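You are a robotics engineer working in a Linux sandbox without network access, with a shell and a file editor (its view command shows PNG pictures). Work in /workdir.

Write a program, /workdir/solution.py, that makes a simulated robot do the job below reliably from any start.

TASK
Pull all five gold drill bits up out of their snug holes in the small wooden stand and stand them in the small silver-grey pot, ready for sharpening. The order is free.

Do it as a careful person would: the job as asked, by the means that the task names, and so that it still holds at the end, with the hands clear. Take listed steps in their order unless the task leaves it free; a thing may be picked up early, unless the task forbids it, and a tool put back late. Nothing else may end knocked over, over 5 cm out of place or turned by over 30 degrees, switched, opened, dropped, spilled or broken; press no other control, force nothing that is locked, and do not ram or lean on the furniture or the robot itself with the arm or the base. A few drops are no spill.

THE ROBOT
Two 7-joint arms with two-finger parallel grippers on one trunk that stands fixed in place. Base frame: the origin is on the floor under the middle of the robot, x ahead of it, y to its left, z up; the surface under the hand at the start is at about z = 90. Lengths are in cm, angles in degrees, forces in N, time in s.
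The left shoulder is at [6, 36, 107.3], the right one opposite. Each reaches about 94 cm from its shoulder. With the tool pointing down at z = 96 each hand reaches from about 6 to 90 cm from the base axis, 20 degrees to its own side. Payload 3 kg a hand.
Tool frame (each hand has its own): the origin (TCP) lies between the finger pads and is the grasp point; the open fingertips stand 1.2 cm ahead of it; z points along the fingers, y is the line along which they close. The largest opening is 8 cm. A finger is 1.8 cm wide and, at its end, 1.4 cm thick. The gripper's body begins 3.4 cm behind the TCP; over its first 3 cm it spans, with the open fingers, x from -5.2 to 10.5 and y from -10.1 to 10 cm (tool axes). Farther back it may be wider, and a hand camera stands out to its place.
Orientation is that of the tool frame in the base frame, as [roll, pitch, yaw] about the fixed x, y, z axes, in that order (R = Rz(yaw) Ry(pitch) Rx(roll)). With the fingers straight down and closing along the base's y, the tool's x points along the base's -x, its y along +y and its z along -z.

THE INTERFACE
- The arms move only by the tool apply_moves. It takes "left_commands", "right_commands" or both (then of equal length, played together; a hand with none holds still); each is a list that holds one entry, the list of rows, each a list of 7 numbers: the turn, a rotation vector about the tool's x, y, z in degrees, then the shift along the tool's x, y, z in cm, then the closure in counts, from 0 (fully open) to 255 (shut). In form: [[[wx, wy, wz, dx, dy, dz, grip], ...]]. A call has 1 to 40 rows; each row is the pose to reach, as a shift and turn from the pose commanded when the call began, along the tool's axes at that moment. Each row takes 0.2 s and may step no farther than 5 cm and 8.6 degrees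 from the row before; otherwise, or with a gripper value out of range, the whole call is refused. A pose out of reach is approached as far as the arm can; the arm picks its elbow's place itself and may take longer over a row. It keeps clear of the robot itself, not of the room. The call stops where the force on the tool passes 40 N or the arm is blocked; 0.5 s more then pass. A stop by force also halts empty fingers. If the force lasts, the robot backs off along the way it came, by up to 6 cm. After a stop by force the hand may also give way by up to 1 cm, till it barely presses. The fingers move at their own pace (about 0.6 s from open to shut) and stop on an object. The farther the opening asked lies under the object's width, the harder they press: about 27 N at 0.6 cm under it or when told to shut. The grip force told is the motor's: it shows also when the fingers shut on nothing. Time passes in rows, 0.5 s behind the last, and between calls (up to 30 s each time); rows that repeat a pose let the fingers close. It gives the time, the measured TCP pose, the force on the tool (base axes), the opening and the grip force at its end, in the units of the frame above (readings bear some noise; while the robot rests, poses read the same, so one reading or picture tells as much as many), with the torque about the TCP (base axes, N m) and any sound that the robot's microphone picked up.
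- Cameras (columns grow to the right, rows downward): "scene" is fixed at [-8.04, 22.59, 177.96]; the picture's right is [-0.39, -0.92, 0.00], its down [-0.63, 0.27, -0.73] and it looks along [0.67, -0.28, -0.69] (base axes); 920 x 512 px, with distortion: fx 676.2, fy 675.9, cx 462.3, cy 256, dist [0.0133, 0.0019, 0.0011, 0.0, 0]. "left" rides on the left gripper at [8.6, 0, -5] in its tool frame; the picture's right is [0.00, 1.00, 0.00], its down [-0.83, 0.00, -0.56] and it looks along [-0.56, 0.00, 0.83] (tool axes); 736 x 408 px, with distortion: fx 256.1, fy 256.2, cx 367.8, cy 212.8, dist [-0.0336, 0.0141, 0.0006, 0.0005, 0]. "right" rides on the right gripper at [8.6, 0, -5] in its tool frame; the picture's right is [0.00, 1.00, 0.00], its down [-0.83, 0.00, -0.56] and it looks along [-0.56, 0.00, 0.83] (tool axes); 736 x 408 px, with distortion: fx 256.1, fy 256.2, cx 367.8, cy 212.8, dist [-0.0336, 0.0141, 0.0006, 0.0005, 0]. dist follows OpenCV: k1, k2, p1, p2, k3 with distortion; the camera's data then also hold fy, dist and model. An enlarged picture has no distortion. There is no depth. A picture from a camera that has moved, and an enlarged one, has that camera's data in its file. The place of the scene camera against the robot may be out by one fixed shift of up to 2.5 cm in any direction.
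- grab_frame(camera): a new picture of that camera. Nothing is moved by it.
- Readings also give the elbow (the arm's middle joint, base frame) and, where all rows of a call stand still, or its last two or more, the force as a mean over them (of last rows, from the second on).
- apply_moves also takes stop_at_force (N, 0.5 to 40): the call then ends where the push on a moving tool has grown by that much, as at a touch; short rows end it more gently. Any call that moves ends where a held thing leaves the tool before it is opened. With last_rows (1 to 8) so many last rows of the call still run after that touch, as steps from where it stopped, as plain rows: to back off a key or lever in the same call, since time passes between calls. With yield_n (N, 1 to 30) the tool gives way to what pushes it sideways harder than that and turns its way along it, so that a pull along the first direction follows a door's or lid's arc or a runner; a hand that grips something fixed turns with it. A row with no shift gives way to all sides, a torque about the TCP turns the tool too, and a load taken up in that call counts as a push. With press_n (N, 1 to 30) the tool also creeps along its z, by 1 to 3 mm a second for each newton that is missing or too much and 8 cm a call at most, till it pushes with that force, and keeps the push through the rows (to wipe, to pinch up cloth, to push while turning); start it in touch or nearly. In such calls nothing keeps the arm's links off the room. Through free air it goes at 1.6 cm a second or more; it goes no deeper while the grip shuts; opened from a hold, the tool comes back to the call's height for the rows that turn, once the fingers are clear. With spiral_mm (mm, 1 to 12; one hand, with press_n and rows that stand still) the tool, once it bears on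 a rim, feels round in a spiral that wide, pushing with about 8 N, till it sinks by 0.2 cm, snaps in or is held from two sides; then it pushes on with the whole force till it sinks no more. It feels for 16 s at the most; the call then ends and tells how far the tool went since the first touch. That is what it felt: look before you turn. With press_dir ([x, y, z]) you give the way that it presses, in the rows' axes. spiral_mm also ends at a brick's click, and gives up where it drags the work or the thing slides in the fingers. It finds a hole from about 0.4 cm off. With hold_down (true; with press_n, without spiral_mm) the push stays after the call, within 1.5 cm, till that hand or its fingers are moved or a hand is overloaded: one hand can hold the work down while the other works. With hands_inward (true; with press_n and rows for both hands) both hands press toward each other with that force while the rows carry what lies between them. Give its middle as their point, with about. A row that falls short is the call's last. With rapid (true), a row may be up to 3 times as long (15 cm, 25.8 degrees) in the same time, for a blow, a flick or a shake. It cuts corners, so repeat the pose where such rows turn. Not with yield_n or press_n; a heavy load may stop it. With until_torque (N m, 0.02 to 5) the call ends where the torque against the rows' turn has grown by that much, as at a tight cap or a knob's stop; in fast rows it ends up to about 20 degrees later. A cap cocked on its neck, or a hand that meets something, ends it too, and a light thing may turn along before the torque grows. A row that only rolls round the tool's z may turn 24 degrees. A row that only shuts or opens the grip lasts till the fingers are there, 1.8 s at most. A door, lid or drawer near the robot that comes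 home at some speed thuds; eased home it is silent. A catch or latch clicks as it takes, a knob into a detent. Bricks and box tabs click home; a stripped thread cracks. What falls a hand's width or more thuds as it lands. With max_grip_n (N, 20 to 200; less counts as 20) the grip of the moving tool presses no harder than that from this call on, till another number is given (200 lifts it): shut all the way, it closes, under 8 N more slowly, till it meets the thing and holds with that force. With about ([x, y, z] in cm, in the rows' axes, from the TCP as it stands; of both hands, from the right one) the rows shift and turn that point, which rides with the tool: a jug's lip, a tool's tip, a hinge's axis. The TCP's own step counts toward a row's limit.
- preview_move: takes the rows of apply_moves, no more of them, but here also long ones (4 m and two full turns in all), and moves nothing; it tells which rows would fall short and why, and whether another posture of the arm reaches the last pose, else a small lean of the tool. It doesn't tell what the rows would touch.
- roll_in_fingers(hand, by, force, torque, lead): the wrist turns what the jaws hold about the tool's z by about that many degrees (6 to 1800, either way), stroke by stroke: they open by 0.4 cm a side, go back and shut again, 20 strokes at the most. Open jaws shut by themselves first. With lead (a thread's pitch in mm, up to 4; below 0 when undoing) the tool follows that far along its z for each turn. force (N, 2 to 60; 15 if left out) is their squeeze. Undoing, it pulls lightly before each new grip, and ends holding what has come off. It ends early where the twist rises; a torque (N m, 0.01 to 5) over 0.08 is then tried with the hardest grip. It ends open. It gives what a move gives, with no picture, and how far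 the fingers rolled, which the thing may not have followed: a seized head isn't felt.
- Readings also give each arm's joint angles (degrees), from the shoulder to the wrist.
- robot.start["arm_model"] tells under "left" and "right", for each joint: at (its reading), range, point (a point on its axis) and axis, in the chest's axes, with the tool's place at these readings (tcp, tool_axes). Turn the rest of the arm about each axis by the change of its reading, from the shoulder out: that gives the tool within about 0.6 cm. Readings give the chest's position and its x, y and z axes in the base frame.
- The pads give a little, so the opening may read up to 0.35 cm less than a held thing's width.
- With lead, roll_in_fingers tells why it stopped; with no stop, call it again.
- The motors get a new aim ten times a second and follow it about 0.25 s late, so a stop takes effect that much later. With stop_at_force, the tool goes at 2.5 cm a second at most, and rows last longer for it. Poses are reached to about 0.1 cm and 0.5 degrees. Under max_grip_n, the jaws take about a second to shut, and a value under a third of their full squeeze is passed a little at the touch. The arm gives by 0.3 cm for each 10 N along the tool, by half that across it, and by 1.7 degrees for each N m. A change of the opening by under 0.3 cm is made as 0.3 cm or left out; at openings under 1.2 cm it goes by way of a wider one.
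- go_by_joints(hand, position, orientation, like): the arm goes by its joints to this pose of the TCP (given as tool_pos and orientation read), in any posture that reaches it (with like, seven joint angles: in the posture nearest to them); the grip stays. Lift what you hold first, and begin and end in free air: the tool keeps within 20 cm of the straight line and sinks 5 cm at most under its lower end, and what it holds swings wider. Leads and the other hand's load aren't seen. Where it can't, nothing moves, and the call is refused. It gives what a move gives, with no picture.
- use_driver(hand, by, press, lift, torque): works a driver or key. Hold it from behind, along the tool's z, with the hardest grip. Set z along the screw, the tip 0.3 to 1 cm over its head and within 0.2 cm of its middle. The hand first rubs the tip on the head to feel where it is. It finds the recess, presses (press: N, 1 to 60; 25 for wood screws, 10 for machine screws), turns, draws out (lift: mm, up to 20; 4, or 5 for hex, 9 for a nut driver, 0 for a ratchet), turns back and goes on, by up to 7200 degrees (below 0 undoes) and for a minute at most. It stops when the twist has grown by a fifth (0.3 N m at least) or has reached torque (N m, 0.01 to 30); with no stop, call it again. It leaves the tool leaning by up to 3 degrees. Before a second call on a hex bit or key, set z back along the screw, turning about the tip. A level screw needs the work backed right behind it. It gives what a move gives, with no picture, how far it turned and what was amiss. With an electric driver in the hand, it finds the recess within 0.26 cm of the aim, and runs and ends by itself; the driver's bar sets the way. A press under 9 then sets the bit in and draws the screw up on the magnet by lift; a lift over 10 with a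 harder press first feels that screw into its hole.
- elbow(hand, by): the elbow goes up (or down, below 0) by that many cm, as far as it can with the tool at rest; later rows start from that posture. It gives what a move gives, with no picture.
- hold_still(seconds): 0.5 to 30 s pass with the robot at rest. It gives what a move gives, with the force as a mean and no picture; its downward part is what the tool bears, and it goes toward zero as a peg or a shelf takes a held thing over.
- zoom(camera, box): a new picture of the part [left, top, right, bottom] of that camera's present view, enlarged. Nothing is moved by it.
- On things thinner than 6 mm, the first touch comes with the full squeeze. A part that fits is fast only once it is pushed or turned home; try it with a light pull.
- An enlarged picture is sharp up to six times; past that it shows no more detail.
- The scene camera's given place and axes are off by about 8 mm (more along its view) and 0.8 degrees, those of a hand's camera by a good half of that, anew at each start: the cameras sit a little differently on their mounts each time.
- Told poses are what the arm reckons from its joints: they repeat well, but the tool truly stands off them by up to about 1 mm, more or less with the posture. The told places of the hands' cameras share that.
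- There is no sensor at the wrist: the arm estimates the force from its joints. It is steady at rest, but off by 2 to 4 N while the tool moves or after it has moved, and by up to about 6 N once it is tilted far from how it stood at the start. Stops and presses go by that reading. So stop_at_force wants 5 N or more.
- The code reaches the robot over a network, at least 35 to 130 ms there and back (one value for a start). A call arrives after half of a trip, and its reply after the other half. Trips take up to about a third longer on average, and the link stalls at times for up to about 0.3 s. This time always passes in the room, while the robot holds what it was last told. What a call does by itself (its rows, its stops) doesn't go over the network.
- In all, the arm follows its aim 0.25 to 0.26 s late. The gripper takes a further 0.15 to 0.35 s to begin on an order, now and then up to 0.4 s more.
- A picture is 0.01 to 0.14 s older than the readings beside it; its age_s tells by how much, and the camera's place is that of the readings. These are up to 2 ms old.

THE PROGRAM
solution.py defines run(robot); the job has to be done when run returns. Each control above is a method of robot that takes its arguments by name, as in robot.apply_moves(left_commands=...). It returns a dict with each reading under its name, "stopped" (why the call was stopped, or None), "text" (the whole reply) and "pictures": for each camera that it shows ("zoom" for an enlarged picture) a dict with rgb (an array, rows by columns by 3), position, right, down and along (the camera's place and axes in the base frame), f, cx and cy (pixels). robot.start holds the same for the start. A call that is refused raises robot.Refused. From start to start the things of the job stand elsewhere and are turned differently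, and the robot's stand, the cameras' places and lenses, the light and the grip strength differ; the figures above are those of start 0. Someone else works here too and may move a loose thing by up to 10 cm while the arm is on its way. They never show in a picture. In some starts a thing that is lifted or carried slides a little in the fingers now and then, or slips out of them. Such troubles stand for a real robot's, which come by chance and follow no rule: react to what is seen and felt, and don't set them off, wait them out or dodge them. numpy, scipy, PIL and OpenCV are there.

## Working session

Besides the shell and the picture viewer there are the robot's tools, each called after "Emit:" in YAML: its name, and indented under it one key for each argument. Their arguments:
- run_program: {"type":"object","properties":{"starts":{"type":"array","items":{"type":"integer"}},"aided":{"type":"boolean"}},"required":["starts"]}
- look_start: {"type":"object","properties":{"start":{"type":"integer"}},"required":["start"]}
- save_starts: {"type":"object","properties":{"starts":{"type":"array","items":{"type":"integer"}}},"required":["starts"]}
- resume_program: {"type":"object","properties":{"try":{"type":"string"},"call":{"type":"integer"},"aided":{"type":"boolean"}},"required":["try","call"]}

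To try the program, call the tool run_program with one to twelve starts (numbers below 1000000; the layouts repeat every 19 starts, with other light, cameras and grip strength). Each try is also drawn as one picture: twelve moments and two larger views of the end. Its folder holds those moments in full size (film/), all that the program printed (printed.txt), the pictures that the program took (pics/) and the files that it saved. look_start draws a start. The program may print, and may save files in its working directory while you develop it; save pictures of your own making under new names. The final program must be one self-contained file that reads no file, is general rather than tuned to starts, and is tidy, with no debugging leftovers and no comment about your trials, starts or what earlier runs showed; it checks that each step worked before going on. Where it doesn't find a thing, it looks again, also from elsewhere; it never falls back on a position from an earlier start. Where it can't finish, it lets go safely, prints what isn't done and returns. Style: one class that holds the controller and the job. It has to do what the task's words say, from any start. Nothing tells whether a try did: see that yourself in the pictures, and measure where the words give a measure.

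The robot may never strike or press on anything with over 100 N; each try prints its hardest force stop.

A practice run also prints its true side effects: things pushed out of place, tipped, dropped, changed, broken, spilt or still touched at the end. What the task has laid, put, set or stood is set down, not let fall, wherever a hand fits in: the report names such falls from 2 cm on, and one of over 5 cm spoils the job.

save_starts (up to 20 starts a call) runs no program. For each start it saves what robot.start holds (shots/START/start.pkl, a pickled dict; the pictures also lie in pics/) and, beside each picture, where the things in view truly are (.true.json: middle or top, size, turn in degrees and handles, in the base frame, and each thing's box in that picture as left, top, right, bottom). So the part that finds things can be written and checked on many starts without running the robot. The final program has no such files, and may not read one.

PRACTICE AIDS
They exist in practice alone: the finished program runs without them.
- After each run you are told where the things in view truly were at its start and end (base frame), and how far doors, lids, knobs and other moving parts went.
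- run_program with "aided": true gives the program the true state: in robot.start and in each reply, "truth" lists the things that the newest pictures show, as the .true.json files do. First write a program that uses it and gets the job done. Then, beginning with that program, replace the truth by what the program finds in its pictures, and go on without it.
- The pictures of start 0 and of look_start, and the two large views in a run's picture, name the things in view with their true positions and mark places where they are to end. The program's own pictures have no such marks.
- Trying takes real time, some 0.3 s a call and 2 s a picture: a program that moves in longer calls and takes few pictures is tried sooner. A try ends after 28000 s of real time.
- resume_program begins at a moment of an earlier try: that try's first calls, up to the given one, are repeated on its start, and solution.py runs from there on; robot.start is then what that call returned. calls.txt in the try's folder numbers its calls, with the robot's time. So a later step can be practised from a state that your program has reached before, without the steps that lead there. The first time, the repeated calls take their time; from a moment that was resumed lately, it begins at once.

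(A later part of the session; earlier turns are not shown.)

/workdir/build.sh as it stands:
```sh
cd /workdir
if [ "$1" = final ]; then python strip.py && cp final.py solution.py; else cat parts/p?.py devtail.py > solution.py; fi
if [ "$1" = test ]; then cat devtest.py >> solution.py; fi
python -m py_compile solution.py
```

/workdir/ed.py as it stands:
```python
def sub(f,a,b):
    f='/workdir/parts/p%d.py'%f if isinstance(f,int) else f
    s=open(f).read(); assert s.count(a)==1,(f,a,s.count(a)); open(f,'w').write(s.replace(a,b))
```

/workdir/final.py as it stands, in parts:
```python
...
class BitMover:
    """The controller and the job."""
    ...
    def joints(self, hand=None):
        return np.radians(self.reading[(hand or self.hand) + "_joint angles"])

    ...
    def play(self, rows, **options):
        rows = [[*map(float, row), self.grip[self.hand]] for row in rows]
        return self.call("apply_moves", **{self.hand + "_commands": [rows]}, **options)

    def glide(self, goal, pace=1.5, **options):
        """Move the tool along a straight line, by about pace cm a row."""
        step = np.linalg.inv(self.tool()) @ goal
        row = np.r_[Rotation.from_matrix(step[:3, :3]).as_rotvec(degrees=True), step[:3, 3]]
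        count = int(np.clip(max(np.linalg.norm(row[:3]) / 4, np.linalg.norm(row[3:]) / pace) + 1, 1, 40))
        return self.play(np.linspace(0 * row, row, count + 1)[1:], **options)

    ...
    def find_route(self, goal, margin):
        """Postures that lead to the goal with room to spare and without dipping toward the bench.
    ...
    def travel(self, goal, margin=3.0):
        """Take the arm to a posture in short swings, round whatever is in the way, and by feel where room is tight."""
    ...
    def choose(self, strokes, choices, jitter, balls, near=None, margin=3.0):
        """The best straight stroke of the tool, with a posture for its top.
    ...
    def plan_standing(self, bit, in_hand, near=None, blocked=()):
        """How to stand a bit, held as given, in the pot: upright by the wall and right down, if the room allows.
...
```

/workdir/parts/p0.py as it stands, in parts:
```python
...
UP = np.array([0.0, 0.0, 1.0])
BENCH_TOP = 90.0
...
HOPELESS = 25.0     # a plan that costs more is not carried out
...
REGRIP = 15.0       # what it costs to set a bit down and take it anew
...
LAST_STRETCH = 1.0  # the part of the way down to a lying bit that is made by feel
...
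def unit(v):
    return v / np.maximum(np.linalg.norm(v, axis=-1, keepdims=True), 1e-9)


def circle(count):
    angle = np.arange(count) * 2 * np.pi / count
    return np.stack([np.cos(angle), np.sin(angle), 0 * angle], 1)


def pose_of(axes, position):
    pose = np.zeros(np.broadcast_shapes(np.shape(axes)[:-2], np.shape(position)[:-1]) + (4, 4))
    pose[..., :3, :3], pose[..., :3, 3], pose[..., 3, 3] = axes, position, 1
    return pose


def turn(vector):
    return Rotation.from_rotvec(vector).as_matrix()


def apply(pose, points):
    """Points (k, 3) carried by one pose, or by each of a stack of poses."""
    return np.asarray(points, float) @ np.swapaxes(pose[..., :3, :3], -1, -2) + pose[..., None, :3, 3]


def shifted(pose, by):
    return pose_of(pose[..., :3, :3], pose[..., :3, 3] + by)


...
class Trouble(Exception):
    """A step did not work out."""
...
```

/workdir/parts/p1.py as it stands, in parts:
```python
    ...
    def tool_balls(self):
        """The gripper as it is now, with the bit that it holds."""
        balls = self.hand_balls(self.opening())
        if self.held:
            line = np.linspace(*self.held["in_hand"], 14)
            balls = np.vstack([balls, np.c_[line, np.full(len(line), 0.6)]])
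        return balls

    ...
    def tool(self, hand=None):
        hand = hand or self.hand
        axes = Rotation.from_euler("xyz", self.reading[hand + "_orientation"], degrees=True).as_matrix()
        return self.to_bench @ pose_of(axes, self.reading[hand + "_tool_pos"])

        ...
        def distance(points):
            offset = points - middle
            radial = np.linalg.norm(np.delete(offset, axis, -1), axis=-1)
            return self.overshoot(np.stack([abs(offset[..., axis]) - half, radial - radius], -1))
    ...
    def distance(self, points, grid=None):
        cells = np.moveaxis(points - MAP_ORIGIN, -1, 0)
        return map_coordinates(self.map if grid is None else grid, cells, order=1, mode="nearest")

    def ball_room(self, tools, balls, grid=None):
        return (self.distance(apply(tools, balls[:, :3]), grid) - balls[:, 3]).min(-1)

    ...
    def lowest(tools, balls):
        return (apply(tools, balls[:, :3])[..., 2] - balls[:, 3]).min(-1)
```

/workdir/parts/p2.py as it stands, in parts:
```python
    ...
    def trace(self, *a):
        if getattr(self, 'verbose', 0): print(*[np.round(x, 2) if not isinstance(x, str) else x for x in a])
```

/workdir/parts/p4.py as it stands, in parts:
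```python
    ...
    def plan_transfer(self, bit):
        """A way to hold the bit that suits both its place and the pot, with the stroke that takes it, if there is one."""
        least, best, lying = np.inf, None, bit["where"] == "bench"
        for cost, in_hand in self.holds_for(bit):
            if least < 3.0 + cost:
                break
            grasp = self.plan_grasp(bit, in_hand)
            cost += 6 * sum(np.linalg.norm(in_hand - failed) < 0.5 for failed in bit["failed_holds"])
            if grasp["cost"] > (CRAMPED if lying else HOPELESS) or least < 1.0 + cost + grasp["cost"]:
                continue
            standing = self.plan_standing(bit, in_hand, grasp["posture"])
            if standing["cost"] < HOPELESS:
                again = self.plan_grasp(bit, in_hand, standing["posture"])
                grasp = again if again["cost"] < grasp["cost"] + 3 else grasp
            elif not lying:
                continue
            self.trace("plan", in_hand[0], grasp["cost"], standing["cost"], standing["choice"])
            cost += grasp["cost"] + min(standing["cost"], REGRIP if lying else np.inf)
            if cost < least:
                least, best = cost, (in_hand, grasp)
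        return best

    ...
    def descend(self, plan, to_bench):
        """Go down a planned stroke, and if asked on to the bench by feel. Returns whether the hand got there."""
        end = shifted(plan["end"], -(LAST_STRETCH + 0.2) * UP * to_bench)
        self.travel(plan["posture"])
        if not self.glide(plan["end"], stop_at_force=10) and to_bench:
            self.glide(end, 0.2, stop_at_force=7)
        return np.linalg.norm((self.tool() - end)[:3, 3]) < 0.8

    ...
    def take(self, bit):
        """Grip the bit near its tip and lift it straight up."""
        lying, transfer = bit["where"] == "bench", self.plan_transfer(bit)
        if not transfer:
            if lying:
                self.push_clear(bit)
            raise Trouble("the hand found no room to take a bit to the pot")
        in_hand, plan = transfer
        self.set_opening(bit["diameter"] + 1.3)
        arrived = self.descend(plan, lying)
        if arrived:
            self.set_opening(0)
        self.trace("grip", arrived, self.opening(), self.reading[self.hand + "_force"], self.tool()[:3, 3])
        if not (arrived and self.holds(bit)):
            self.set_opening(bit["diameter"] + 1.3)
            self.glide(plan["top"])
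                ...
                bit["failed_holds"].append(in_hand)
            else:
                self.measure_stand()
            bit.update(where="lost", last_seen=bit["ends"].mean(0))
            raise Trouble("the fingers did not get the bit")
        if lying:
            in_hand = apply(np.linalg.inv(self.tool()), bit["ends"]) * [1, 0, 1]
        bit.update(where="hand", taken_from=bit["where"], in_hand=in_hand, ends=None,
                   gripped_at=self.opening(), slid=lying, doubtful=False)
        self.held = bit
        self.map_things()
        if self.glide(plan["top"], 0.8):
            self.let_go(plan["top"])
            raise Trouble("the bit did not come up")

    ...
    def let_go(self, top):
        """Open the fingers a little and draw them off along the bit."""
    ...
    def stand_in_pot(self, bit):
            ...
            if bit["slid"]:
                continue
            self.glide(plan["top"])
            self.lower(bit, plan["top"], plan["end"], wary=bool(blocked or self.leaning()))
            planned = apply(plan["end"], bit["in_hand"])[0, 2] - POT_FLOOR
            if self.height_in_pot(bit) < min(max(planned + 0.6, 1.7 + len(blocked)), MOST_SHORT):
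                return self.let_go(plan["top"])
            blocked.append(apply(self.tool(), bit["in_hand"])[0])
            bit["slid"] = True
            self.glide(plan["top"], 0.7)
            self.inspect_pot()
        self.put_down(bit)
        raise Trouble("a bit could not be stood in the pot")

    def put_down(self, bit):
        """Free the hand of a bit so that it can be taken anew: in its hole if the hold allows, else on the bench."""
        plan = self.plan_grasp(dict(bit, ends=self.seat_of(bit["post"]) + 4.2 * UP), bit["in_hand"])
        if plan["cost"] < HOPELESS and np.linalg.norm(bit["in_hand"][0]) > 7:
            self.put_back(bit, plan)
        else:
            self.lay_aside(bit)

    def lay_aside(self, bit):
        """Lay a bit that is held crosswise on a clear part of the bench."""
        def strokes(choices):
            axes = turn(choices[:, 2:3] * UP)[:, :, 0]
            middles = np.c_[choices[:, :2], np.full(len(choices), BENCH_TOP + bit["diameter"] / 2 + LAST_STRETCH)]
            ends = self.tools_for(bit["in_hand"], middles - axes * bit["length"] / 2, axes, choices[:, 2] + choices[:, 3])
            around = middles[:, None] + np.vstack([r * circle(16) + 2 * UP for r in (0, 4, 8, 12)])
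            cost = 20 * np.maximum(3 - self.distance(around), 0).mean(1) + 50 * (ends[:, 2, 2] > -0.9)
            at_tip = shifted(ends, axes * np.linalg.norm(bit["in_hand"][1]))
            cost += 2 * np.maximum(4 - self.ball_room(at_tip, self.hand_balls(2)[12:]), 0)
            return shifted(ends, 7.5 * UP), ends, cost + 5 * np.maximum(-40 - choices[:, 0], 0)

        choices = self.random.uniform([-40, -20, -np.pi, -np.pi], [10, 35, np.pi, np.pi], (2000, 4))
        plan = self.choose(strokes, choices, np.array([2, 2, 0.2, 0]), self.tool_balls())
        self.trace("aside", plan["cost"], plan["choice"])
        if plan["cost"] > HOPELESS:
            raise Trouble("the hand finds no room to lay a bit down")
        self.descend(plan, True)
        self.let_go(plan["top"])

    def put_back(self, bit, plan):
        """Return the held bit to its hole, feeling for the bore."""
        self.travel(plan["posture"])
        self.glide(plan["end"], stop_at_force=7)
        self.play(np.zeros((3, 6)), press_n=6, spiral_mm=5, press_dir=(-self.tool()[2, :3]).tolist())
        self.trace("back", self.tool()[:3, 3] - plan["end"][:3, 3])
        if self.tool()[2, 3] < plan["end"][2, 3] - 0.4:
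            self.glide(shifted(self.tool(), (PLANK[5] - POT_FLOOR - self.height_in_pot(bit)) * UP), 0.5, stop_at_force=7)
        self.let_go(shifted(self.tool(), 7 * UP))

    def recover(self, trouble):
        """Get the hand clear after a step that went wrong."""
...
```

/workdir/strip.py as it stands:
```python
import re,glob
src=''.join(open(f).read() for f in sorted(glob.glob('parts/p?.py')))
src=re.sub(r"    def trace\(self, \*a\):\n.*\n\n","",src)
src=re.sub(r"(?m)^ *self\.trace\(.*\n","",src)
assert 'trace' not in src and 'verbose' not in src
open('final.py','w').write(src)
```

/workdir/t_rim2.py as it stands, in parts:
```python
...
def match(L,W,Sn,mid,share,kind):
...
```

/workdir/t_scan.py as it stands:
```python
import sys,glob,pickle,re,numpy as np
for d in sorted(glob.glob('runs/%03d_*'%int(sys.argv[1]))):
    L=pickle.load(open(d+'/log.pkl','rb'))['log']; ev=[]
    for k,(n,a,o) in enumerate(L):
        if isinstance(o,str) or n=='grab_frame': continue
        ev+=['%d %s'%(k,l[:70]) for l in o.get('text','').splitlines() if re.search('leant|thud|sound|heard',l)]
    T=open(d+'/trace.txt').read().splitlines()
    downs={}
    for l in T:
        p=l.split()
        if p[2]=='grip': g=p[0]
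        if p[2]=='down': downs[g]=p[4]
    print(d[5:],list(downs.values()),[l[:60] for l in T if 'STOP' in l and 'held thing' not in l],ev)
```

```bash
cd /workdir && sed -n '/def lowest/,$p' parts/p1.py; sed -n '/^def pose_of/,/^class Trouble/p' parts/p0.py | grep -v '^$' | head -60; cat > /tmp/e.py <<'E'
from ed import sub
t=open('parts/p4.py').read()
old=t[t.index('    def lay_aside'):t.index('    def put_back')]
new='''    def lay_aside(self, bit):
        """Lay a bit that is held crosswise on a clear part of the bench; if it sags, the bench swings it level.

        The free parameters are the place, and the hand's heading and lean.
        """
        balls, hand_balls = self.tool_balls(), self.hand_balls(2)

        def strokes(choices):
            axes = turn(choices[:, 2:3] * UP) @ turn(choices[:, 3:] * [0, 1, 0]) @ np.diag([-1, 1, -1])
            tools = pose_of(axes, np.c_[choices[:, :2], np.full(len(choices), BENCH_TOP + 1.2 + LAST_STRETCH)])
            ends = shifted(tools, np.outer(BENCH_TOP + LAST_STRETCH - self.lowest(tools, balls), UP))
            feet, tips = apply(tools, bit["in_hand"]).swapaxes(0, 1)
            around = ((feet + tips) / 2 * [1, 1, 0] + (BENCH_TOP + 3.4) * UP)[:, None] + np.vstack([r * circle(16) for r in (0, 4, 8, 12)])
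            cost = 20 * np.maximum(3 - self.distance(around), 0).mean(1) + 5 * np.maximum(-40 - choices[:, 0], 0)
            cost += 5 * abs(choices[:, 3]) + 30 * np.maximum(abs(unit(tips - feet)[:, 2]) - 0.6, 0)
            for reach in (0 * tips, (tips - tools[:, :3, 3]) * [1, 1, 0]):
                cost += np.maximum(4 - self.ball_room(shifted(tools, reach), hand_balls[12:]), 0)
            return shifted(ends, 7.5 * UP), ends, cost

        choices = self.random.uniform([-40, -20, -np.pi, -0.8], [10, 35, np.pi, 0.8], (3000, 4))
        choices[::2, 3] = 0
        plan = self.choose(strokes, choices, np.array([2, 2, 0.2, 0.05]), balls)
        self.trace("aside", plan["cost"], plan["choice"])
        if plan["cost"] > HOPELESS:
            raise Trouble("the hand finds no room to lay a bit down")
        if self.descend(plan, False):
            rest = self.lowest(self.tool()[None], hand_balls)[0] - BENCH_TOP + 0.2
            self.glide(shifted(self.tool(), -rest * UP), 0.2, stop_at_force=7)
        self.let_go(plan["top"])

'''
sub(4,old,new)
sub(4,'''        self.put_down(bit)
        raise Trouble("a bit could not be stood in the pot")''','''        bit["slid"] = True
        self.put_down(bit)
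        raise Trouble("a bit had to be set down for a better grip")''')
sub(4,'''        """A way to hold the bit that suits both its place and the pot, with the stroke that takes it, if there is one."""''',
'''        """The best way to hold the bit, if there is one, with the stroke that takes it and whether it suits the pot."""''')
sub(4,'''least, best = cost, (in_hand, grasp)''','''least, best = cost, (in_hand, grasp, standing["cost"] < REGRIP)''')
sub(4,'''in_hand, plan = transfer''','''in_hand, plan, suits_pot = transfer''')
sub(4,'''slid=lying, doubtful''','''slid=lying and suits_pot, doubtful''')
E
PYTHONPATH=. python /tmp/e.py; python t_foot2.py parts
```

```text
    def lowest(tools, balls):
        return (apply(tools, balls[:, :3])[..., 2] - balls[:, 3]).min(-1)

def pose_of(axes, position):
    pose = np.zeros(np.broadcast_shapes(np.shape(axes)[:-2], np.shape(position)[:-1]) + (4, 4))
    pose[..., :3, :3], pose[..., :3, 3], pose[..., 3, 3] = axes, position, 1
    return pose
def turn(vector):
    return Rotation.from_rotvec(vector).as_matrix()
def apply(pose, points):
    """Points (k, 3) carried by one pose, or by each of a stack of poses."""
    return np.asarray(points, float) @ np.swapaxes(pose[..., :3, :3], -1, -2) + pose[..., None, :3, 3]
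def shifted(pose, by):
    return pose_of(pose[..., :3, :3], pose[..., :3, 3] + by)
def rod_frame(foot, axis, side):
    """A frame at a rod's foot with z along the rod and y toward the given side."""
    across = unit(np.cross(side, axis))
    return pose_of(np.stack(np.broadcast_arrays(across, np.cross(axis, across), axis), -1), foot)
def rod_distance(points, start, end):
    along = end - start
    share = np.clip(((points - start) * along).sum(-1) / (along * along).sum(-1), 0, 1)
    return np.linalg.norm(points - start - share[..., None] * along, axis=-1)
def sample(image, pixels, outside=0.0):
    return map_coordinates(image, [pixels[..., 1], pixels[..., 0]], order=1, cval=outside)
def peaks(score, spacing, count):
    """Indices of the highest local maxima of an array."""
    found = np.argwhere(score == maximum_filter(score, spacing))
    return found[np.argsort(-score[tuple(found.T)])[:count]]
def bit_length(diameter):
    return 5.5 + 8 * diameter
class Trouble(Exception):
310 [[-0.6, 0.0, 0.9], [9.7, 0.0, 0.9]] -> [[-0.8, 0.0, 0.9], [9.4, 0.0, 0.4]]
    aside 4.22 [-3.017e+01 -5.400e-01  1.830e+00  1.000e-02]
310 [[-1.2, 0.0, 0.9], [9.1, 0.0, 0.9]] -> [[-0.8, 0.0, 0.9], [9.4, 0.0, 0.4]]
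    aside 4.17 [-3.049e+01 -4.800e-01  1.850e+00 -1.000e-02]
310 [[-1.8, 0.0, 0.9], [8.5, 0.0, 0.9]] -> [[-0.8, 0.0, 0.9], [9.4, 0.0, 0.4]]
    aside 4.14 [-30.77  -0.48   1.86  -0.  ]
301 [[0.6, 0.0, 0.8], [-12.1, 0.0, 0.8]] -> [[0.6, 0.0, 0.7], [-10.6, 0.0, 6.8]]
    aside 3.04 [-12.06   2.06  -2.5    0.  ]
301 [[1.2, 0.0, 0.8], [-11.5, 0.0, 0.8]] -> [[1.0, 0.0, 0.5], [-10.1, 0.0, 6.6]]
    aside 3.16 [-12.01   2.16  -2.45  -0.02]
301 [[1.8, 0.0, 0.8], [-10.9, 0.0, 0.8]] -> [[1.9, 0.0, -0.2], [-9.3, 0.0, 5.9]]
    aside 2.37 [-19.02  -1.35  -0.37   0.06]
```

```bash
cd /workdir && cat > /tmp/e.py <<'E'
from ed import sub
sub(4,'''            around = ((feet + tips) / 2 * [1, 1, 0] + (BENCH_TOP + 3.4) * UP)[:, None] + np.vstack([r * circle(16) for r in (0, 4, 8, 12)])
''','''            middles = (feet + tips) / 2 * [1, 1, 0] + (BENCH_TOP + 3.4) * UP
            around = middles[:, None] + np.vstack([radius * circle(16) for radius in (0, 4, 8, 12)])
''')
E
PYTHONPATH=. python /tmp/e.py
cat > devtest.py <<'E'

_SEED, _FOOT = 11, 1.0
def _rng(s, k): return np.random.default_rng(int(abs(s.bench_place[:2]).sum() * 1000) + k + _SEED)
_take = BitMover.take
def _take_drop(s, bit):
    first = "dropped" not in bit and bit["where"] == "stand"
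    _take(s, bit)
    if first and bit["post"] == _rng(s, 0).integers(5):
        bit["dropped"] = True
        plan = s.plan_standing(bit, bit["in_hand"]); route = s.find_route(plan["posture"], 3.0)
        qs = np.vstack([np.linspace(a, b, 10) for a, b in zip([s.joints()] + route, route)])
        s.travel(qs[int(len(qs) * _rng(s, 1).uniform(0.1, 0.9))])
        s.trace("FORCED DROP at", s.tool()[:3, 3])
        s.robot.apply_moves(**{s.hand + "_commands": [[[0, 0, 0, 0, 0, 0, 190]] * 4 + [[0, 0, 0, 0, 0, 0, 255]] * 4]})
        s.play(np.zeros((3, 6)))
BitMover.take = _take_drop
_holds = BitMover.holds_for
def _holds2(s, bit):
    H = _holds(bit)
    if bit["where"] == "bench" and "footed" not in bit and _rng(s, 2).random() < _FOOT:
        bit["footed"] = True; k = _rng(s, 3).integers(3); s.trace("FORCED FOOT", k)
        return H[-6:][2 * k:2 * k + 2] or H
    return H
BitMover.holds_for = _holds2
E
sh build.sh test
cat > t_drop.py <<'E'
import sys,glob,pickle,re,numpy as np
for d in sorted(glob.glob('runs/%03d_*'%int(sys.argv[1]))):
    T=open(d+'/trace.txt').read().splitlines()
    keep=[]; on=False
    for l in T:
        p=l.split(None,2)
        if len(p)<3: continue
        if re.match('FORCED|aside|push|back|slid|apply_moves|go_by',p[2]) or (p[2].startswith('grip') and float(p[2].split()[-1].strip(']'))<98) or p[2].startswith('loose'):
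            keep.append(p[0]+' '+re.sub(r'\s+',' ',p[2])[:int(sys.argv[2]) if len(sys.argv)>2 else 34])
    print(d[5:],' | '.join(keep))
E
```

```text
(no output)
```

Emit:
run_program:
  starts: [400,401,402,403,404,405,406,407]
  aided: true

```text
start 400: the program ran to its end; ended at 661 s after 373 calls; force stops 0; side effects: none; picture: runs/039_start400/film.png
truly, at the start (base frame, cm): drill bit middle [75.0, 13.0, 97.5], turned -90.0 degrees; brush pot middle [65.8, 20.9, 94.3], turned -148.0 degrees; drill bit middle [75.0, 16.0, 97.1], turned -90.0 degrees; drill bit middle [75.0, 19.0, 96.7], turned -90.0 degrees; drill bit middle [75.0, 22.0, 96.3], turned -90.0 degrees; drill bit middle [75.0, 25.0, 95.9], turned -90.0 degrees; oil bottle middle [75.0, -32.0, 98.5], turned -90.0 degrees; spray can middle [83.0, -42.0, 100.0], turned -90.0 degrees; sisal buffing wheel middle [45.0, 29.0, 106.0], turned to 0.0 degrees (shut 0.0, open 360.0); tapper slider middle [42.0, -53.0, 115.6], slid to 0.04 (shut 0.0, open 4.1); tape roll middle [81.1, 33.5, 154.2], turned -89.0 degrees; tape roll middle [81.0, 47.6, 154.2], turned -90.0 degrees; buffing machine switch middle [36.4, 50.0, 95.2], turned to -0.0 degrees (shut 0.0, open 50.0); cotton buffing wheel middle [45.0, 71.0, 106.0], turned to 0.0 degrees (shut 0.0, open 360.0); compound box middle [70.0, 52.0, 92.0], turned -82.0 degrees; chuck guard middle [42.4, -9.9, 127.3], turned to 0.0 degrees (shut 0.0, open 100.0)
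truly, at the end (base frame, cm): drill bit middle [64.8, 21.9, 97.1], turned -21.0 degrees; brush pot middle [65.8, 20.9, 94.3], turned -148.0 degrees; drill bit middle [65.9, 19.5, 96.7], turned -130.0 degrees; drill bit middle [85.7, 7.1, 90.4], turned -6.0 degrees; drill bit middle [66.7, 22.2, 95.9], turned -82.0 degrees; drill bit middle [67.5, 20.6, 95.5], turned -92.0 degrees; oil bottle middle [75.0, -32.0, 98.5], turned -90.0 degrees; spray can middle [83.0, -42.0, 100.0], turned -90.0 degrees; sisal buffing wheel middle [45.0, 29.0, 106.0], turned to -0.9 degrees (shut 0.0, open 360.0); tapper slider middle [42.0, -53.0, 115.6], slid to 0.04 (shut 0.0, open 4.1); tapper crank middle [43.0, -57.5, 120.0], turned to 0.0 degrees (shut 0.0, open 360.0); tape roll middle [81.1, 33.5, 154.2], turned -89.0 degrees; drill press chuck middle [45.0, -10.0, 125.9], turned to 0.0 degrees (shut 0.0, open 360.0); drill press speed dial middle [50.0, -2.5, 143.0], turned to 0.0 degrees (shut 0.0, open 120.0); chuck guard middle [42.4, -9.9, 127.3], turned to 0.0 degrees (shut 0.0, open 100.0); tape roll middle [81.0, 47.6, 154.2], turned -90.0 degrees
truly, parts that move: sisal buffing wheel turns from 0 (shut) to 360 (open) degrees: 0 at the start, -1.1 to 0 on the way, -0.9 at the end; tapper slider slides from 0 (shut) to 41 (open) mm: 0.4 at the start, 0.4 to 0.4 on the way, 0.4 at the end; buffing machine switch turns from 0 (shut) to 50 (open) degrees: -0 at the start, -0 to -0 on the way, -0 at the end; cotton buffing wheel turns from 0 (shut) to 360 (open) degrees: 0 at the start, 0 to 0 on the way, 0 at the end; chuck guard turns from 0 (shut) to 100 (open) degrees: 0 at the start, 0 to 0 on the way, 0 at the end; drill press quill slides from -1 (shut) to 62 (open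) mm: -0 at the start, -0 to -0 on the way, -0 at the end; drill press speed dial turns from 0 (shut) to 120 (open) degrees: 0 at the start, 0 to 0 on the way, 0 at the end; tapper crank turns from 0 (shut) to 360 (open) degrees: 0 at the start, 0 to 0 on the way, 0 at the end
Trouble: a bit slipped out of the fingers
Trouble: the hand found no room to take a bit to the pot
Trouble: the hand found no room to take a bit to the pot
Trouble: the hand found no room to take a bit to the pot
Trouble: the hand found no room to take a bit to the pot
Trouble: the hand found no room to take a bit to the pot
Trouble: the hand found no room to take a bit to the pot
Trouble: the hand found no room to take a bit to the pot
Trouble: the hand found no room to take a bit to the pot
Trouble: the hand found no room to take a bit to the pot
Trouble: the hand found no room to take a bit to the pot
Trouble: the hand found no room to take a bit to the pot
Not done: the 8 mm bit was not found again.
t=661 cpu=135 calls=374

start 401: the program ran to its end; ended at 553 s after 269 calls; force stops 0; side effects: none; picture: runs/039_start401/film.png
truly, at the start (base frame, cm): drill bit middle [80.0, 43.0, 97.5], turned -90.0 degrees; brush pot middle [64.9, 56.1, 94.3], turned -154.0 degrees; drill bit middle [80.0, 46.0, 97.1], turned -90.0 degrees; drill bit middle [80.0, 49.0, 96.7], turned -90.0 degrees; drill bit middle [80.0, 52.0, 96.3], turned -90.0 degrees; drill bit middle [80.0, 55.0, 95.9], turned -90.0 degrees; chuck guard middle [47.4, 20.1, 127.3], turned to 0.0 degrees (shut 0.0, open 100.0); drill press chuck middle [50.0, 20.0, 125.9], turned to 0.0 degrees (shut 0.0, open 360.0); tapper slider middle [47.0, -23.0, 115.6], slid to 0.04 (shut 0.0, open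 4.1); sisal buffing wheel middle [50.0, 59.0, 106.0], turned to 0.0 degrees (shut 0.0, open 360.0); tapper crank middle [48.0, -27.5, 120.0], turned to 0.0 degrees (shut 0.0, open 360.0); drilled steel plate middle [34.0, -3.0, 90.5], turned -93.0 degrees; door knob middle [33.0, 60.0, 92.4], turned -90.0 degrees; plain steel plate middle [35.0, 48.0, 90.5], turned -94.0 degrees
truly, at the end (base frame, cm): drill bit middle [63.7, 55.8, 97.1], turned -154.0 degrees; brush pot middle [64.9, 56.1, 94.3], turned -154.0 degrees; drill bit middle [66.1, 55.1, 96.7], turned -156.0 degrees; drill bit middle [64.7, 57.7, 96.3], turned 93.0 degrees; drill bit middle [64.3, 54.6, 95.9], turned -166.0 degrees; drill bit middle [66.2, 56.8, 95.5], turned -57.0 degrees; chuck guard middle [47.4, 20.1, 127.3], turned to 0.0 degrees (shut 0.0, open 100.0); drill press chuck middle [50.0, 20.0, 125.9], turned to 0.0 degrees (shut 0.0, open 360.0); sisal buffing wheel middle [50.0, 59.0, 106.0], turned to 0.0 degrees (shut 0.0, open 360.0); tapper slider middle [47.0, -23.0, 115.6], slid to 0.04 (shut 0.0, open 4.1); tapper crank middle [48.0, -27.5, 120.0], turned to 0.0 degrees (shut 0.0, open 360.0); drilled steel plate middle [34.0, -3.0, 90.5], turned -93.0 degrees; compound box middle [75.0, 82.0, 92.0], turned -82.0 degrees; cotton buffing wheel middle [50.0, 101.0, 106.0], turned to 0.0 degrees (shut 0.0, open 360.0)
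truly, parts that move: chuck guard turns from 0 (shut) to 100 (open) degrees: 0 at the start, 0 to 0 on the way, 0 at the end; drill press chuck turns from 0 (shut) to 360 (open) degrees: 0 at the start, 0 to 0 on the way, 0 at the end; tapper slider slides from 0 (shut) to 41 (open) mm: 0.4 at the start, 0.4 to 0.4 on the way, 0.4 at the end; sisal buffing wheel turns from 0 (shut) to 360 (open) degrees: 0 at the start, 0 to 0 on the way, 0 at the end; tapper crank turns from 0 (shut) to 360 (open) degrees: 0 at the start, 0 to 0 on the way, 0 at the end; buffing machine switch turns from 0 (shut) to 50 (open) degrees: -0 at the start, -0 to -0 on the way, -0 at the end; cotton buffing wheel turns from 0 (shut) to 360 (open) degrees: 0 at the start, 0 to 0 on the way, 0 at the end
Trouble: a bit slipped out of the fingers
Trouble: the hand found no room to take a bit to the pot
Trouble: a bit slipped out of the fingers
Trouble: the fingers did not get the bit
Trouble: a bit had to be set down for a better grip
Trouble: a bit slipped out of the fingers
Done: all five bits stand in the pot.
t=553 cpu=118 calls=270

start 402: the program ran to its end; ended at 408 s after 228 calls; force stops 0; side effects: none; picture: runs/039_start402/film.png
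truly, at the start (base frame, cm): drill bit middle [80.0, 23.0, 97.5], turned -90.0 degrees; brush pot middle [31.8, 16.2, 94.3], turned 2.0 degrees; drill bit middle [80.0, 26.0, 97.1], turned -90.0 degrees; drill bit middle [80.0, 29.0, 96.7], turned -90.0 degrees; drill bit middle [80.0, 32.0, 96.3], turned -90.0 degrees; drill bit middle [80.0, 35.0, 95.9], turned -90.0 degrees; chuck guard middle [47.4, 0.1, 127.3], turned to 0.0 degrees (shut 0.0, open 100.0); drill press chuck middle [50.0, 0.0, 125.9], turned to 0.0 degrees (shut 0.0, open 360.0); sisal buffing wheel middle [50.0, 39.0, 106.0], turned to 0.0 degrees (shut 0.0, open 360.0); door knob middle [33.0, 40.0, 92.4], turned -90.0 degrees; plain steel plate middle [35.0, 28.0, 90.5], turned -93.0 degrees; buffing machine switch middle [41.4, 60.0, 95.2], turned to -0.0 degrees (shut 0.0, open 50.0); drilled steel plate middle [34.0, -23.0, 90.5], turned -93.0 degrees
truly, at the end (base frame, cm): drill bit middle [31.2, 14.7, 97.1], turned 118.0 degrees; brush pot middle [31.8, 16.2, 94.3], turned 2.0 degrees; drill bit middle [30.3, 16.8, 96.7], turned -167.0 degrees; drill bit middle [31.9, 17.8, 96.3], turned 96.0 degrees; drill bit middle [32.6, 14.8, 95.9], turned 98.0 degrees; drill bit middle [31.0, 15.7, 95.2], turned 179.0 degrees; drill press chuck middle [50.0, 0.0, 125.9], turned to 0.0 degrees (shut 0.0, open 360.0); chuck guard middle [47.4, 0.1, 127.3], turned to 0.0 degrees (shut 0.0, open 100.0); drill press quill middle [50.0, 0.0, 136.0], slid to -0.0 (shut -0.1, open 6.2); sisal buffing wheel middle [50.0, 39.0, 106.0], turned to 0.0 degrees (shut 0.0, open 360.0); tapper slider middle [47.0, -43.0, 115.6], slid to 0.04 (shut 0.0, open 4.1); tapper spindle middle [48.0, -43.0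, 115.1], slid to 0.0 (shut 0.0, open 1.2); plain steel plate middle [35.0, 28.0, 90.5], turned -93.0 degrees; tapper crank middle [48.0, -47.5, 120.0], turned to 0.0 degrees (shut 0.0, open 360.0); door knob middle [33.0, 40.0, 92.4], turned -90.0 degrees
truly, parts that move: chuck guard turns from 0 (shut) to 100 (open) degrees: 0 at the start, 0 to 0 on the way, 0 at the end; drill press chuck turns from 0 (shut) to 360 (open) degrees: 0 at the start, 0 to 0 on the way, 0 at the end; sisal buffing wheel turns from 0 (shut) to 360 (open) degrees: 0 at the start, 0 to 0 on the way, 0 at the end; buffing machine switch turns from 0 (shut) to 50 (open) degrees: -0 at the start, -0 to -0 on the way, -0 at the end; tapper slider slides from 0 (shut) to 41 (open) mm: 0.4 at the start, 0.4 to 0.4 on the way, 0.4 at the end; tapper crank turns from 0 (shut) to 360 (open) degrees: 0 at the start, 0 to 0 on the way, 0 at the end; drill press quill slides from -1 (shut) to 62 (open) mm: -0 at the start, -0 to -0 on the way, -0 at the end; tapper spindle slides from 0 (shut) to 12 (open) mm: 0 at the start, 0 to 0 on the way, 0 at the end
Trouble: a bit slipped out of the fingers
Trouble: a bit had to be set down for a better grip
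Trouble: there is no free way for the arm
Done: all five bits stand in the pot.
t=408 cpu=82 calls=229

start 403: the program ran to its end; ended at 608 s after 307 calls; force stops 0; side effects: none; picture: runs/039_start403/film.png
truly, at the start (base frame, cm): drill bit middle [51.6, -82.7, 97.5], turned -135.0 degrees; brush pot middle [29.8, -60.7, 94.3], turned 55.0 degrees; drill bit middle [53.8, -80.6, 97.1], turned -135.0 degrees; drill bit middle [55.9, -78.5, 96.7], turned -135.0 degrees; drill bit middle [58.0, -76.4, 96.3], turned -135.0 degrees; drill bit middle [60.1, -74.2, 95.9], turned -135.0 degrees; sisal buffing wheel middle [41.7, -50.2, 106.0], turned to 0.0 degrees (shut 0.0, open 360.0); cotton buffing wheel middle [71.4, -20.5, 106.0], turned to 0.0 degrees (shut 0.0, open 360.0); buffing machine switch middle [50.5, -29.2, 95.2], turned to -0.0 degrees (shut 0.0, open 50.0); hex bar middle [66.5, -2.8, 90.9], turned -137.0 degrees; door knob middle [30.4, -37.5, 92.4], turned -135.0 degrees; wire wheel middle [87.0, -4.9, 106.0], turned to 0.0 degrees (shut 0.0, open 360.0); plain steel plate middle [23.3, -47.4, 90.5], turned -138.0 degrees; chuck guard middle [12.3, -75.9, 127.3], turned to 0.0 degrees (shut 0.0, open 100.0); drill press chuck middle [14.2, -77.8, 125.9], turned to 0.0 degrees (shut 0.0, open 360.0); drill press quill middle [14.2, -77.8, 136.0], slid to -0.0 (shut -0.1, open 6.2)
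truly, at the end (base frame, cm): drill bit middle [29.3, -61.9, 97.1], turned -88.0 degrees; brush pot middle [29.8, -60.7, 94.3], turned 55.0 degrees; drill bit middle [29.2, -59.4, 96.5], turned 160.0 degrees; drill bit middle [31.1, -59.8, 96.3], turned -150.0 degrees; drill bit middle [28.6, -60.7, 95.9], turned 170.0 degrees; drill bit middle [30.7, -61.6, 95.5], turned -115.0 degrees; sisal buffing wheel middle [41.7, -50.2, 106.0], turned to -3.2 degrees (shut 0.0, open 360.0); cotton buffing wheel middle [71.4, -20.5, 106.0], turned to 0.0 degrees (shut 0.0, open 360.0); buffing machine switch middle [50.5, -29.2, 95.2], turned to -0.0 degrees (shut 0.0, open 50.0); hex bar middle [66.5, -2.8, 90.9], turned -137.0 degrees; drill press chuck middle [14.2, -77.8, 125.9], turned to 0.0 degrees (shut 0.0, open 360.0); chuck guard middle [12.3, -75.9, 127.3], turned to 0.0 degrees (shut 0.0, open 100.0); drill press quill middle [14.2, -77.8, 136.0], slid to -0.0 (shut -0.1, open 6.2); wire wheel middle [87.0, -4.9, 106.0], turned to 0.0 degrees (shut 0.0, open 360.0); door knob middle [30.4, -37.5, 92.4], turned -135.0 degrees; plain steel plate middle [23.3, -47.4, 90.5], turned -138.0 degrees
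truly, parts that move: sisal buffing wheel turns from 0 (shut) to 360 (open) degrees: 0 at the start, -4.3 to 0 on the way, -3.2 at the end; cotton buffing wheel turns from 0 (shut) to 360 (open) degrees: 0 at the start, 0 to 0 on the way, 0 at the end; buffing machine switch turns from 0 (shut) to 50 (open) degrees: -0 at the start, -0 to -0 on the way, -0 at the end; wire wheel turns from 0 (shut) to 360 (open) degrees: 0 at the start, 0 to 0 on the way, 0 at the end; chuck guard turns from 0 (shut) to 100 (open) degrees: 0 at the start, 0 to 0 on the way, 0 at the end; drill press chuck turns from 0 (shut) to 360 (open) degrees: 0 at the start, 0 to 0 on the way, 0 at the end; drill press quill slides from -1 (shut) to 62 (open) mm: -0 at the start, -0 to -0 on the way, -0 at the end; drill press switch turns from 0 (shut) to 50 (open) degrees: -0 at the start, -0 to -0 on the way, -0 at the end
Trouble: a bit slipped out of the fingers
Trouble: the hand found no room to take a bit to the pot
Trouble: a bit slipped out of the fingers
Trouble: a bit slipped out of the fingers
Trouble: a bit slipped out of the fingers
Trouble: a bit slipped out of the fingers
Trouble: a bit had to be set down for a better grip
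Done: all five bits stand in the pot.
t=608 cpu=170 calls=308

start 404: the program ran to its end; ended at 281 s after 164 calls; force stops 0; side effects: none; picture: runs/039_start404/film.png
truly, at the start (base frame, cm): drill bit middle [61.5, 72.9, 97.5], turned -45.0 degrees; brush pot middle [56.7, 57.9, 94.3], turned 95.0 degrees; drill bit middle [59.4, 75.0, 97.1], turned -45.0 degrees; drill bit middle [57.2, 77.1, 96.7], turned -45.0 degrees; drill bit middle [55.1, 79.2, 96.3], turned -45.0 degrees; drill bit middle [53.0, 81.3, 95.9], turned -45.0 degrees; sisal buffing wheel middle [29.0, 62.9, 106.0], turned to 0.0 degrees (shut 0.0, open 360.0); drill press chuck middle [56.6, 35.4, 125.9], turned to 0.0 degrees (shut 0.0, open 360.0); chuck guard middle [54.6, 33.6, 127.3], turned to 0.0 degrees (shut 0.0, open 100.0); drilled steel plate middle [61.5, 7.8, 90.5], turned -48.0 degrees; plain steel plate middle [26.1, 44.6, 90.5], turned -48.0 degrees; tapper slider middle [84.9, 2.9, 115.6], slid to 0.04 (shut 0.0, open 4.1); tapper spindle middle [85.6, 3.6, 115.1], slid to 0.0 (shut 0.0, open 1.2); tapper crank middle [88.7, 0.4, 120.0], turned to 0.0 degrees (shut 0.0, open 360.0)
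truly, at the end (base frame, cm): drill bit middle [55.4, 58.4, 97.1], turned -93.0 degrees; brush pot middle [56.7, 57.9, 94.3], turned 95.0 degrees; drill bit middle [57.8, 56.5, 96.7], turned -63.0 degrees; drill bit middle [56.5, 59.9, 96.4], turned -72.0 degrees; drill bit middle [55.1, 57.5, 95.9], turned -49.0 degrees; drill bit middle [58.1, 58.5, 95.5], turned -64.0 degrees; sisal buffing wheel middle [29.0, 62.9, 106.0], turned to 0.0 degrees (shut 0.0, open 360.0); drill press chuck middle [56.6, 35.4, 125.9], turned to 0.0 degrees (shut 0.0, open 360.0); chuck guard middle [54.6, 33.6, 127.3], turned to 0.0 degrees (shut 0.0, open 100.0); drill press speed dial middle [54.8, 44.2, 143.0], turned to 0.0 degrees (shut 0.0, open 120.0); drill press quill middle [56.6, 35.4, 136.0], slid to -0.0 (shut -0.1, open 6.2); plain steel plate middle [26.1, 44.6, 90.5], turned -48.0 degrees; drilled steel plate middle [61.5, 7.8, 90.5], turned -48.0 degrees; tapper slider middle [84.9, 2.9, 115.6], slid to 0.04 (shut 0.0, open 4.1); tapper spindle middle [85.6, 3.6, 115.1], slid to 0.0 (shut 0.0, open 1.2); door knob middle [16.2, 51.6, 92.4], turned -45.0 degrees
truly, parts that move: sisal buffing wheel turns from 0 (shut) to 360 (open) degrees: 0 at the start, 0 to 0 on the way, 0 at the end; drill press chuck turns from 0 (shut) to 360 (open) degrees: 0 at the start, 0 to 0 on the way, 0 at the end; chuck guard turns from 0 (shut) to 100 (open) degrees: 0 at the start, 0 to 0 on the way, 0 at the end; tapper slider slides from 0 (shut) to 41 (open) mm: 0.4 at the start, 0.4 to 0.4 on the way, 0.4 at the end; tapper spindle slides from 0 (shut) to 12 (open) mm: 0 at the start, 0 to 0 on the way, 0 at the end; tapper crank turns from 0 (shut) to 360 (open) degrees: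 0 at the start, 0 to 0 on the way, 0 at the end; drill press quill slides from -1 (shut) to 62 (open) mm: -0 at the start, -0 to -0 on the way, -0 at the end; drill press speed dial turns from 0 (shut) to 120 (open) degrees: 0 at the start, 0 to 0 on the way, 0 at the end
Trouble: a bit slipped out of the fingers
Done: all five bits stand in the pot.
t=281 cpu=45 calls=165

start 405: the program ran to its end; ended at 338 s after 187 calls; force stops 0; side effects: none; picture: runs/039_start405/film.png
truly, at the start (base frame, cm): drill bit middle [75.0, -22.0, 97.5], turned -90.0 degrees; brush pot middle [62.1, -12.0, 94.3], turned -162.0 degrees; drill bit middle [75.0, -19.0, 97.1], turned -90.0 degrees; drill bit middle [75.0, -16.0, 96.7], turned -90.0 degrees; drill bit middle [75.0, -13.0, 96.3], turned -90.0 degrees; drill bit middle [75.0, -10.0, 95.9], turned -90.0 degrees; chuck guard middle [42.4, -44.9, 127.3], turned to 0.0 degrees (shut 0.0, open 100.0); drill press chuck middle [45.0, -45.0, 125.9], turned to 0.0 degrees (shut 0.0, open 360.0); sisal buffing wheel middle [45.0, -6.0, 106.0], turned to 0.0 degrees (shut 0.0, open 360.0); cotton buffing wheel middle [45.0, 36.0, 106.0], turned to 0.0 degrees (shut 0.0, open 360.0); buffing machine switch middle [36.4, 15.0, 95.2], turned to -0.0 degrees (shut 0.0, open 50.0); compound box middle [70.0, 17.0, 92.0], turned -82.0 degrees; plain steel plate middle [30.0, -17.0, 90.5], turned -94.0 degrees; door knob middle [28.0, -5.0, 92.4], turned -90.0 degrees; tape roll middle [81.0, 12.6, 154.2], turned -90.0 degrees
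truly, at the end (base frame, cm): drill bit middle [61.6, -12.7, 97.1], turned -158.0 degrees; brush pot middle [62.1, -12.0, 94.3], turned -162.0 degrees; drill bit middle [62.6, -13.2, 96.7], turned -93.0 degrees; drill bit middle [60.7, -11.3, 96.3], turned -156.0 degrees; drill bit middle [62.2, -10.5, 95.9], turned -63.0 degrees; drill bit middle [63.7, -11.8, 95.5], turned -73.0 degrees; sisal buffing wheel middle [45.0, -6.0, 106.0], turned to 0.0 degrees (shut 0.0, open 360.0); cotton buffing wheel middle [45.0, 36.0, 106.0], turned to 0.0 degrees (shut 0.0, open 360.0); tape roll middle [81.1, -1.6, 154.2], turned -89.0 degrees; tape roll middle [81.0, 12.6, 154.2], turned -90.0 degrees; compound box middle [70.0, 17.0, 92.0], turned -82.0 degrees; clamp box middle [81.0, 27.6, 157.0], turned -90.0 degrees; shop rag middle [73.0, 45.0, 90.3], its own corners [[65.4, 50.4, 90.1], [65.4, 49.8, 90.3], [65.8, 49.9, 90.4], [66.1, 50.3, 90.6]], 27% lying open
truly, parts that move: chuck guard turns from 0 (shut) to 100 (open) degrees: 0 at the start, 0 to 0 on the way, 0 at the end; drill press chuck turns from 0 (shut) to 360 (open) degrees: 0 at the start, 0 to 0 on the way, 0 at the end; sisal buffing wheel turns from 0 (shut) to 360 (open) degrees: 0 at the start, 0 to 0 on the way, 0 at the end; cotton buffing wheel turns from 0 (shut) to 360 (open) degrees: 0 at the start, 0 to 0 on the way, 0 at the end; buffing machine switch turns from 0 (shut) to 50 (open) degrees: -0 at the start, -0 to -0 on the way, -0 at the end; wire wheel turns from 0 (shut) to 360 (open) degrees: 0 at the start, 0 to 0 on the way, 0 at the end
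Trouble: a bit slipped out of the fingers
Trouble: the hand found no room to take a bit to the pot
Done: all five bits stand in the pot.
t=338 cpu=64 calls=188

start 406: the program ran to its end; ended at 375 s after 220 calls; force stops 0; side effects: none; picture: runs/039_start406/film.png
truly, at the start (base frame, cm): drill bit middle [75.0, 8.0, 97.5], turned -90.0 degrees; brush pot middle [46.8, 13.7, 94.3], turned 53.0 degrees; drill bit middle [75.0, 11.0, 97.1], turned -90.0 degrees; drill bit middle [75.0, 14.0, 96.7], turned -90.0 degrees; drill bit middle [75.0, 17.0, 96.3], turned -90.0 degrees; drill bit middle [75.0, 20.0, 95.9], turned -90.0 degrees; chuck guard middle [42.4, -14.9, 127.3], turned to 0.0 degrees (shut 0.0, open 100.0); drill press chuck middle [45.0, -15.0, 125.9], turned to 0.0 degrees (shut 0.0, open 360.0); drill press quill middle [45.0, -15.0, 136.0], slid to -0.0 (shut -0.1, open 6.2); sisal buffing wheel middle [45.0, 24.0, 106.0], turned to 0.0 degrees (shut 0.0, open 360.0); cotton buffing wheel middle [45.0, 66.0, 106.0], turned to 0.0 degrees (shut 0.0, open 360.0); buffing machine switch middle [36.4, 45.0, 95.2], turned to -0.0 degrees (shut 0.0, open 50.0); plain steel plate middle [30.0, 13.0, 90.5], turned -94.0 degrees; compound box middle [70.0, 47.0, 92.0], turned -82.0 degrees; door knob middle [28.0, 25.0, 92.4], turned -90.0 degrees
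truly, at the end (base frame, cm): drill bit middle [45.1, 14.0, 97.0], turned -44.0 degrees; brush pot middle [46.8, 13.5, 94.3], turned 52.0 degrees; drill bit middle [46.4, 12.2, 96.4], turned -95.0 degrees; drill bit middle [46.3, 14.9, 96.0], turned -95.0 degrees; drill bit middle [47.4, 12.4, 95.7], turned -104.0 degrees; drill bit middle [47.5, 14.3, 95.2], turned -109.0 degrees; sisal buffing wheel middle [45.0, 24.0, 106.0], turned to 0.0 degrees (shut 0.0, open 360.0); tapper crank middle [43.0, -62.5, 120.0], turned to 0.0 degrees (shut 0.0, open 360.0); tapper slider middle [42.0, -58.0, 115.6], slid to 0.04 (shut 0.0, open 4.1); tapper spindle middle [43.0, -58.0, 115.1], slid to 0.0 (shut 0.0, open 1.2); drill press chuck middle [45.0, -15.0, 125.9], turned to 0.0 degrees (shut 0.0, open 360.0); chuck guard middle [42.4, -14.9, 127.3], turned to 0.0 degrees (shut 0.0, open 100.0); drill press quill middle [45.0, -15.0, 136.0], slid to -0.0 (shut -0.1, open 6.2)
truly, parts that move: chuck guard turns from 0 (shut) to 100 (open) degrees: 0 at the start, 0 to 0 on the way, 0 at the end; drill press chuck turns from 0 (shut) to 360 (open) degrees: 0 at the start, 0 to 0 on the way, 0 at the end; drill press quill slides from -1 (shut) to 62 (open) mm: -0 at the start, -0 to -0 on the way, -0 at the end; sisal buffing wheel turns from 0 (shut) to 360 (open) degrees: 0 at the start, 0 to 0 on the way, 0 at the end; cotton buffing wheel turns from 0 (shut) to 360 (open) degrees: 0 at the start, 0 to 0 on the way, 0 at the end; buffing machine switch turns from 0 (shut) to 50 (open) degrees: -0 at the start, -0 to -0 on the way, -0 at the end; tapper crank turns from 0 (shut) to 360 (open) degrees: 0 at the start, 0 to 0 on the way, 0 at the end; tapper slider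 slides from 0 (shut) to 41 (open) mm: 0.4 at the start, 0.4 to 0.4 on the way, 0.4 at the end
Trouble: a bit slipped out of the fingers
Done: all five bits stand in the pot.
t=375 cpu=68 calls=221

start 407: the program ran to its end; ended at 420 s after 258 calls; force stops 0; side effects: none; picture: runs/039_start407/film.png
truly, at the start (base frame, cm): drill bit middle [75.0, 18.0, 97.5], turned -90.0 degrees; brush pot middle [47.3, 20.5, 94.3], turned -78.0 degrees; drill bit middle [75.0, 21.0, 97.1], turned -90.0 degrees; drill bit middle [75.0, 24.0, 96.7], turned -90.0 degrees; drill bit middle [75.0, 27.0, 96.3], turned -90.0 degrees; drill bit middle [75.0, 30.0, 95.9], turned -90.0 degrees; spray can middle [83.0, -37.0, 100.0], turned -90.0 degrees; oil bottle middle [75.0, -27.0, 98.5], turned -90.0 degrees; sisal buffing wheel middle [45.0, 34.0, 106.0], turned to 0.0 degrees (shut 0.0, open 360.0); door knob middle [28.0, 35.0, 92.4], turned -90.0 degrees; buffing machine switch middle [36.4, 55.0, 95.2], turned to -0.0 degrees (shut 0.0, open 50.0); drill press chuck middle [45.0, -5.0, 125.9], turned to 0.0 degrees (shut 0.0, open 360.0); plain steel plate middle [30.0, 23.0, 90.5], turned -93.0 degrees; chuck guard middle [42.4, -4.9, 127.3], turned to 0.0 degrees (shut 0.0, open 100.0); drill press quill middle [45.0, -5.0, 136.0], slid to -0.0 (shut -0.1, open 6.2); aluminum strip middle [67.8, -70.6, 90.1], turned -10.0 degrees
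truly, at the end (base frame, cm): drill bit middle [46.3, 19.5, 96.9], turned -101.0 degrees; brush pot middle [47.3, 20.6, 94.3], turned -77.0 degrees; drill bit middle [48.3, 22.1, 96.8], turned -41.0 degrees; drill bit middle [46.3, 21.8, 96.3], turned -43.0 degrees; drill bit middle [47.1, 18.8, 95.9], turned -152.0 degrees; drill bit middle [48.9, 20.1, 95.5], turned -119.0 degrees; spray can middle [83.0, -37.0, 100.0], turned -90.0 degrees; oil bottle middle [75.0, -27.0, 98.5], turned -90.0 degrees; sisal buffing wheel middle [45.0, 34.0, 106.0], turned to 0.0 degrees (shut 0.0, open 360.0); tape roll middle [81.1, 38.5, 154.2], turned -89.0 degrees; aluminum strip middle [67.8, -70.6, 90.1], turned -10.0 degrees
truly, parts that move: sisal buffing wheel turns from 0 (shut) to 360 (open) degrees: 0 at the start, 0 to 0 on the way, 0 at the end; buffing machine switch turns from 0 (shut) to 50 (open) degrees: -0 at the start, -0 to -0 on the way, -0 at the end; drill press chuck turns from 0 (shut) to 360 (open) degrees: 0 at the start, 0 to 0 on the way, 0 at the end; chuck guard turns from 0 (shut) to 100 (open) degrees: 0 at the start, 0 to 0 on the way, 0 at the end; drill press quill slides from -1 (shut) to 62 (open) mm: -0 at the start, -0 to -0 on the way, -0 at the end; tapper slider slides from 0 (shut) to 41 (open) mm: 0.4 at the start, 0.4 to 0.4 on the way, 0.4 at the end; tapper crank turns from 0 (shut) to 360 (open) degrees: 0 at the start, 0 to 0 on the way, 0 at the end
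Trouble: a bit slipped out of the fingers
Trouble: a bit slipped out of the fingers
Done: all five bits stand in the pot.
t=420 cpu=87 calls=259
```

```bash
cd /workdir && ls runs | tail -9 | tr '\n' ' ' && echo && python t_drop.py 39 44 && python t_scan.py 39
```

```text
038_start310 039_start400 039_start401 039_start402 039_start403 039_start404 039_start405 039_start406 039_start407 Traceback (most recent call last):
  File "/workdir/t_drop.py", line 8, in <module>
    if re.match('FORCED|aside|push|back|slid|apply_moves|go_by',p[2]) or (p[2].startswith('grip') and float(p[2].split()[-1].strip(']'))<98) or p[2].startswith('loose'):
                                                                                                      ~~~~~^^^^^^^^^^^^^^^^^^^^^^^^^^^^^
ValueError: could not convert string to float: ''
```

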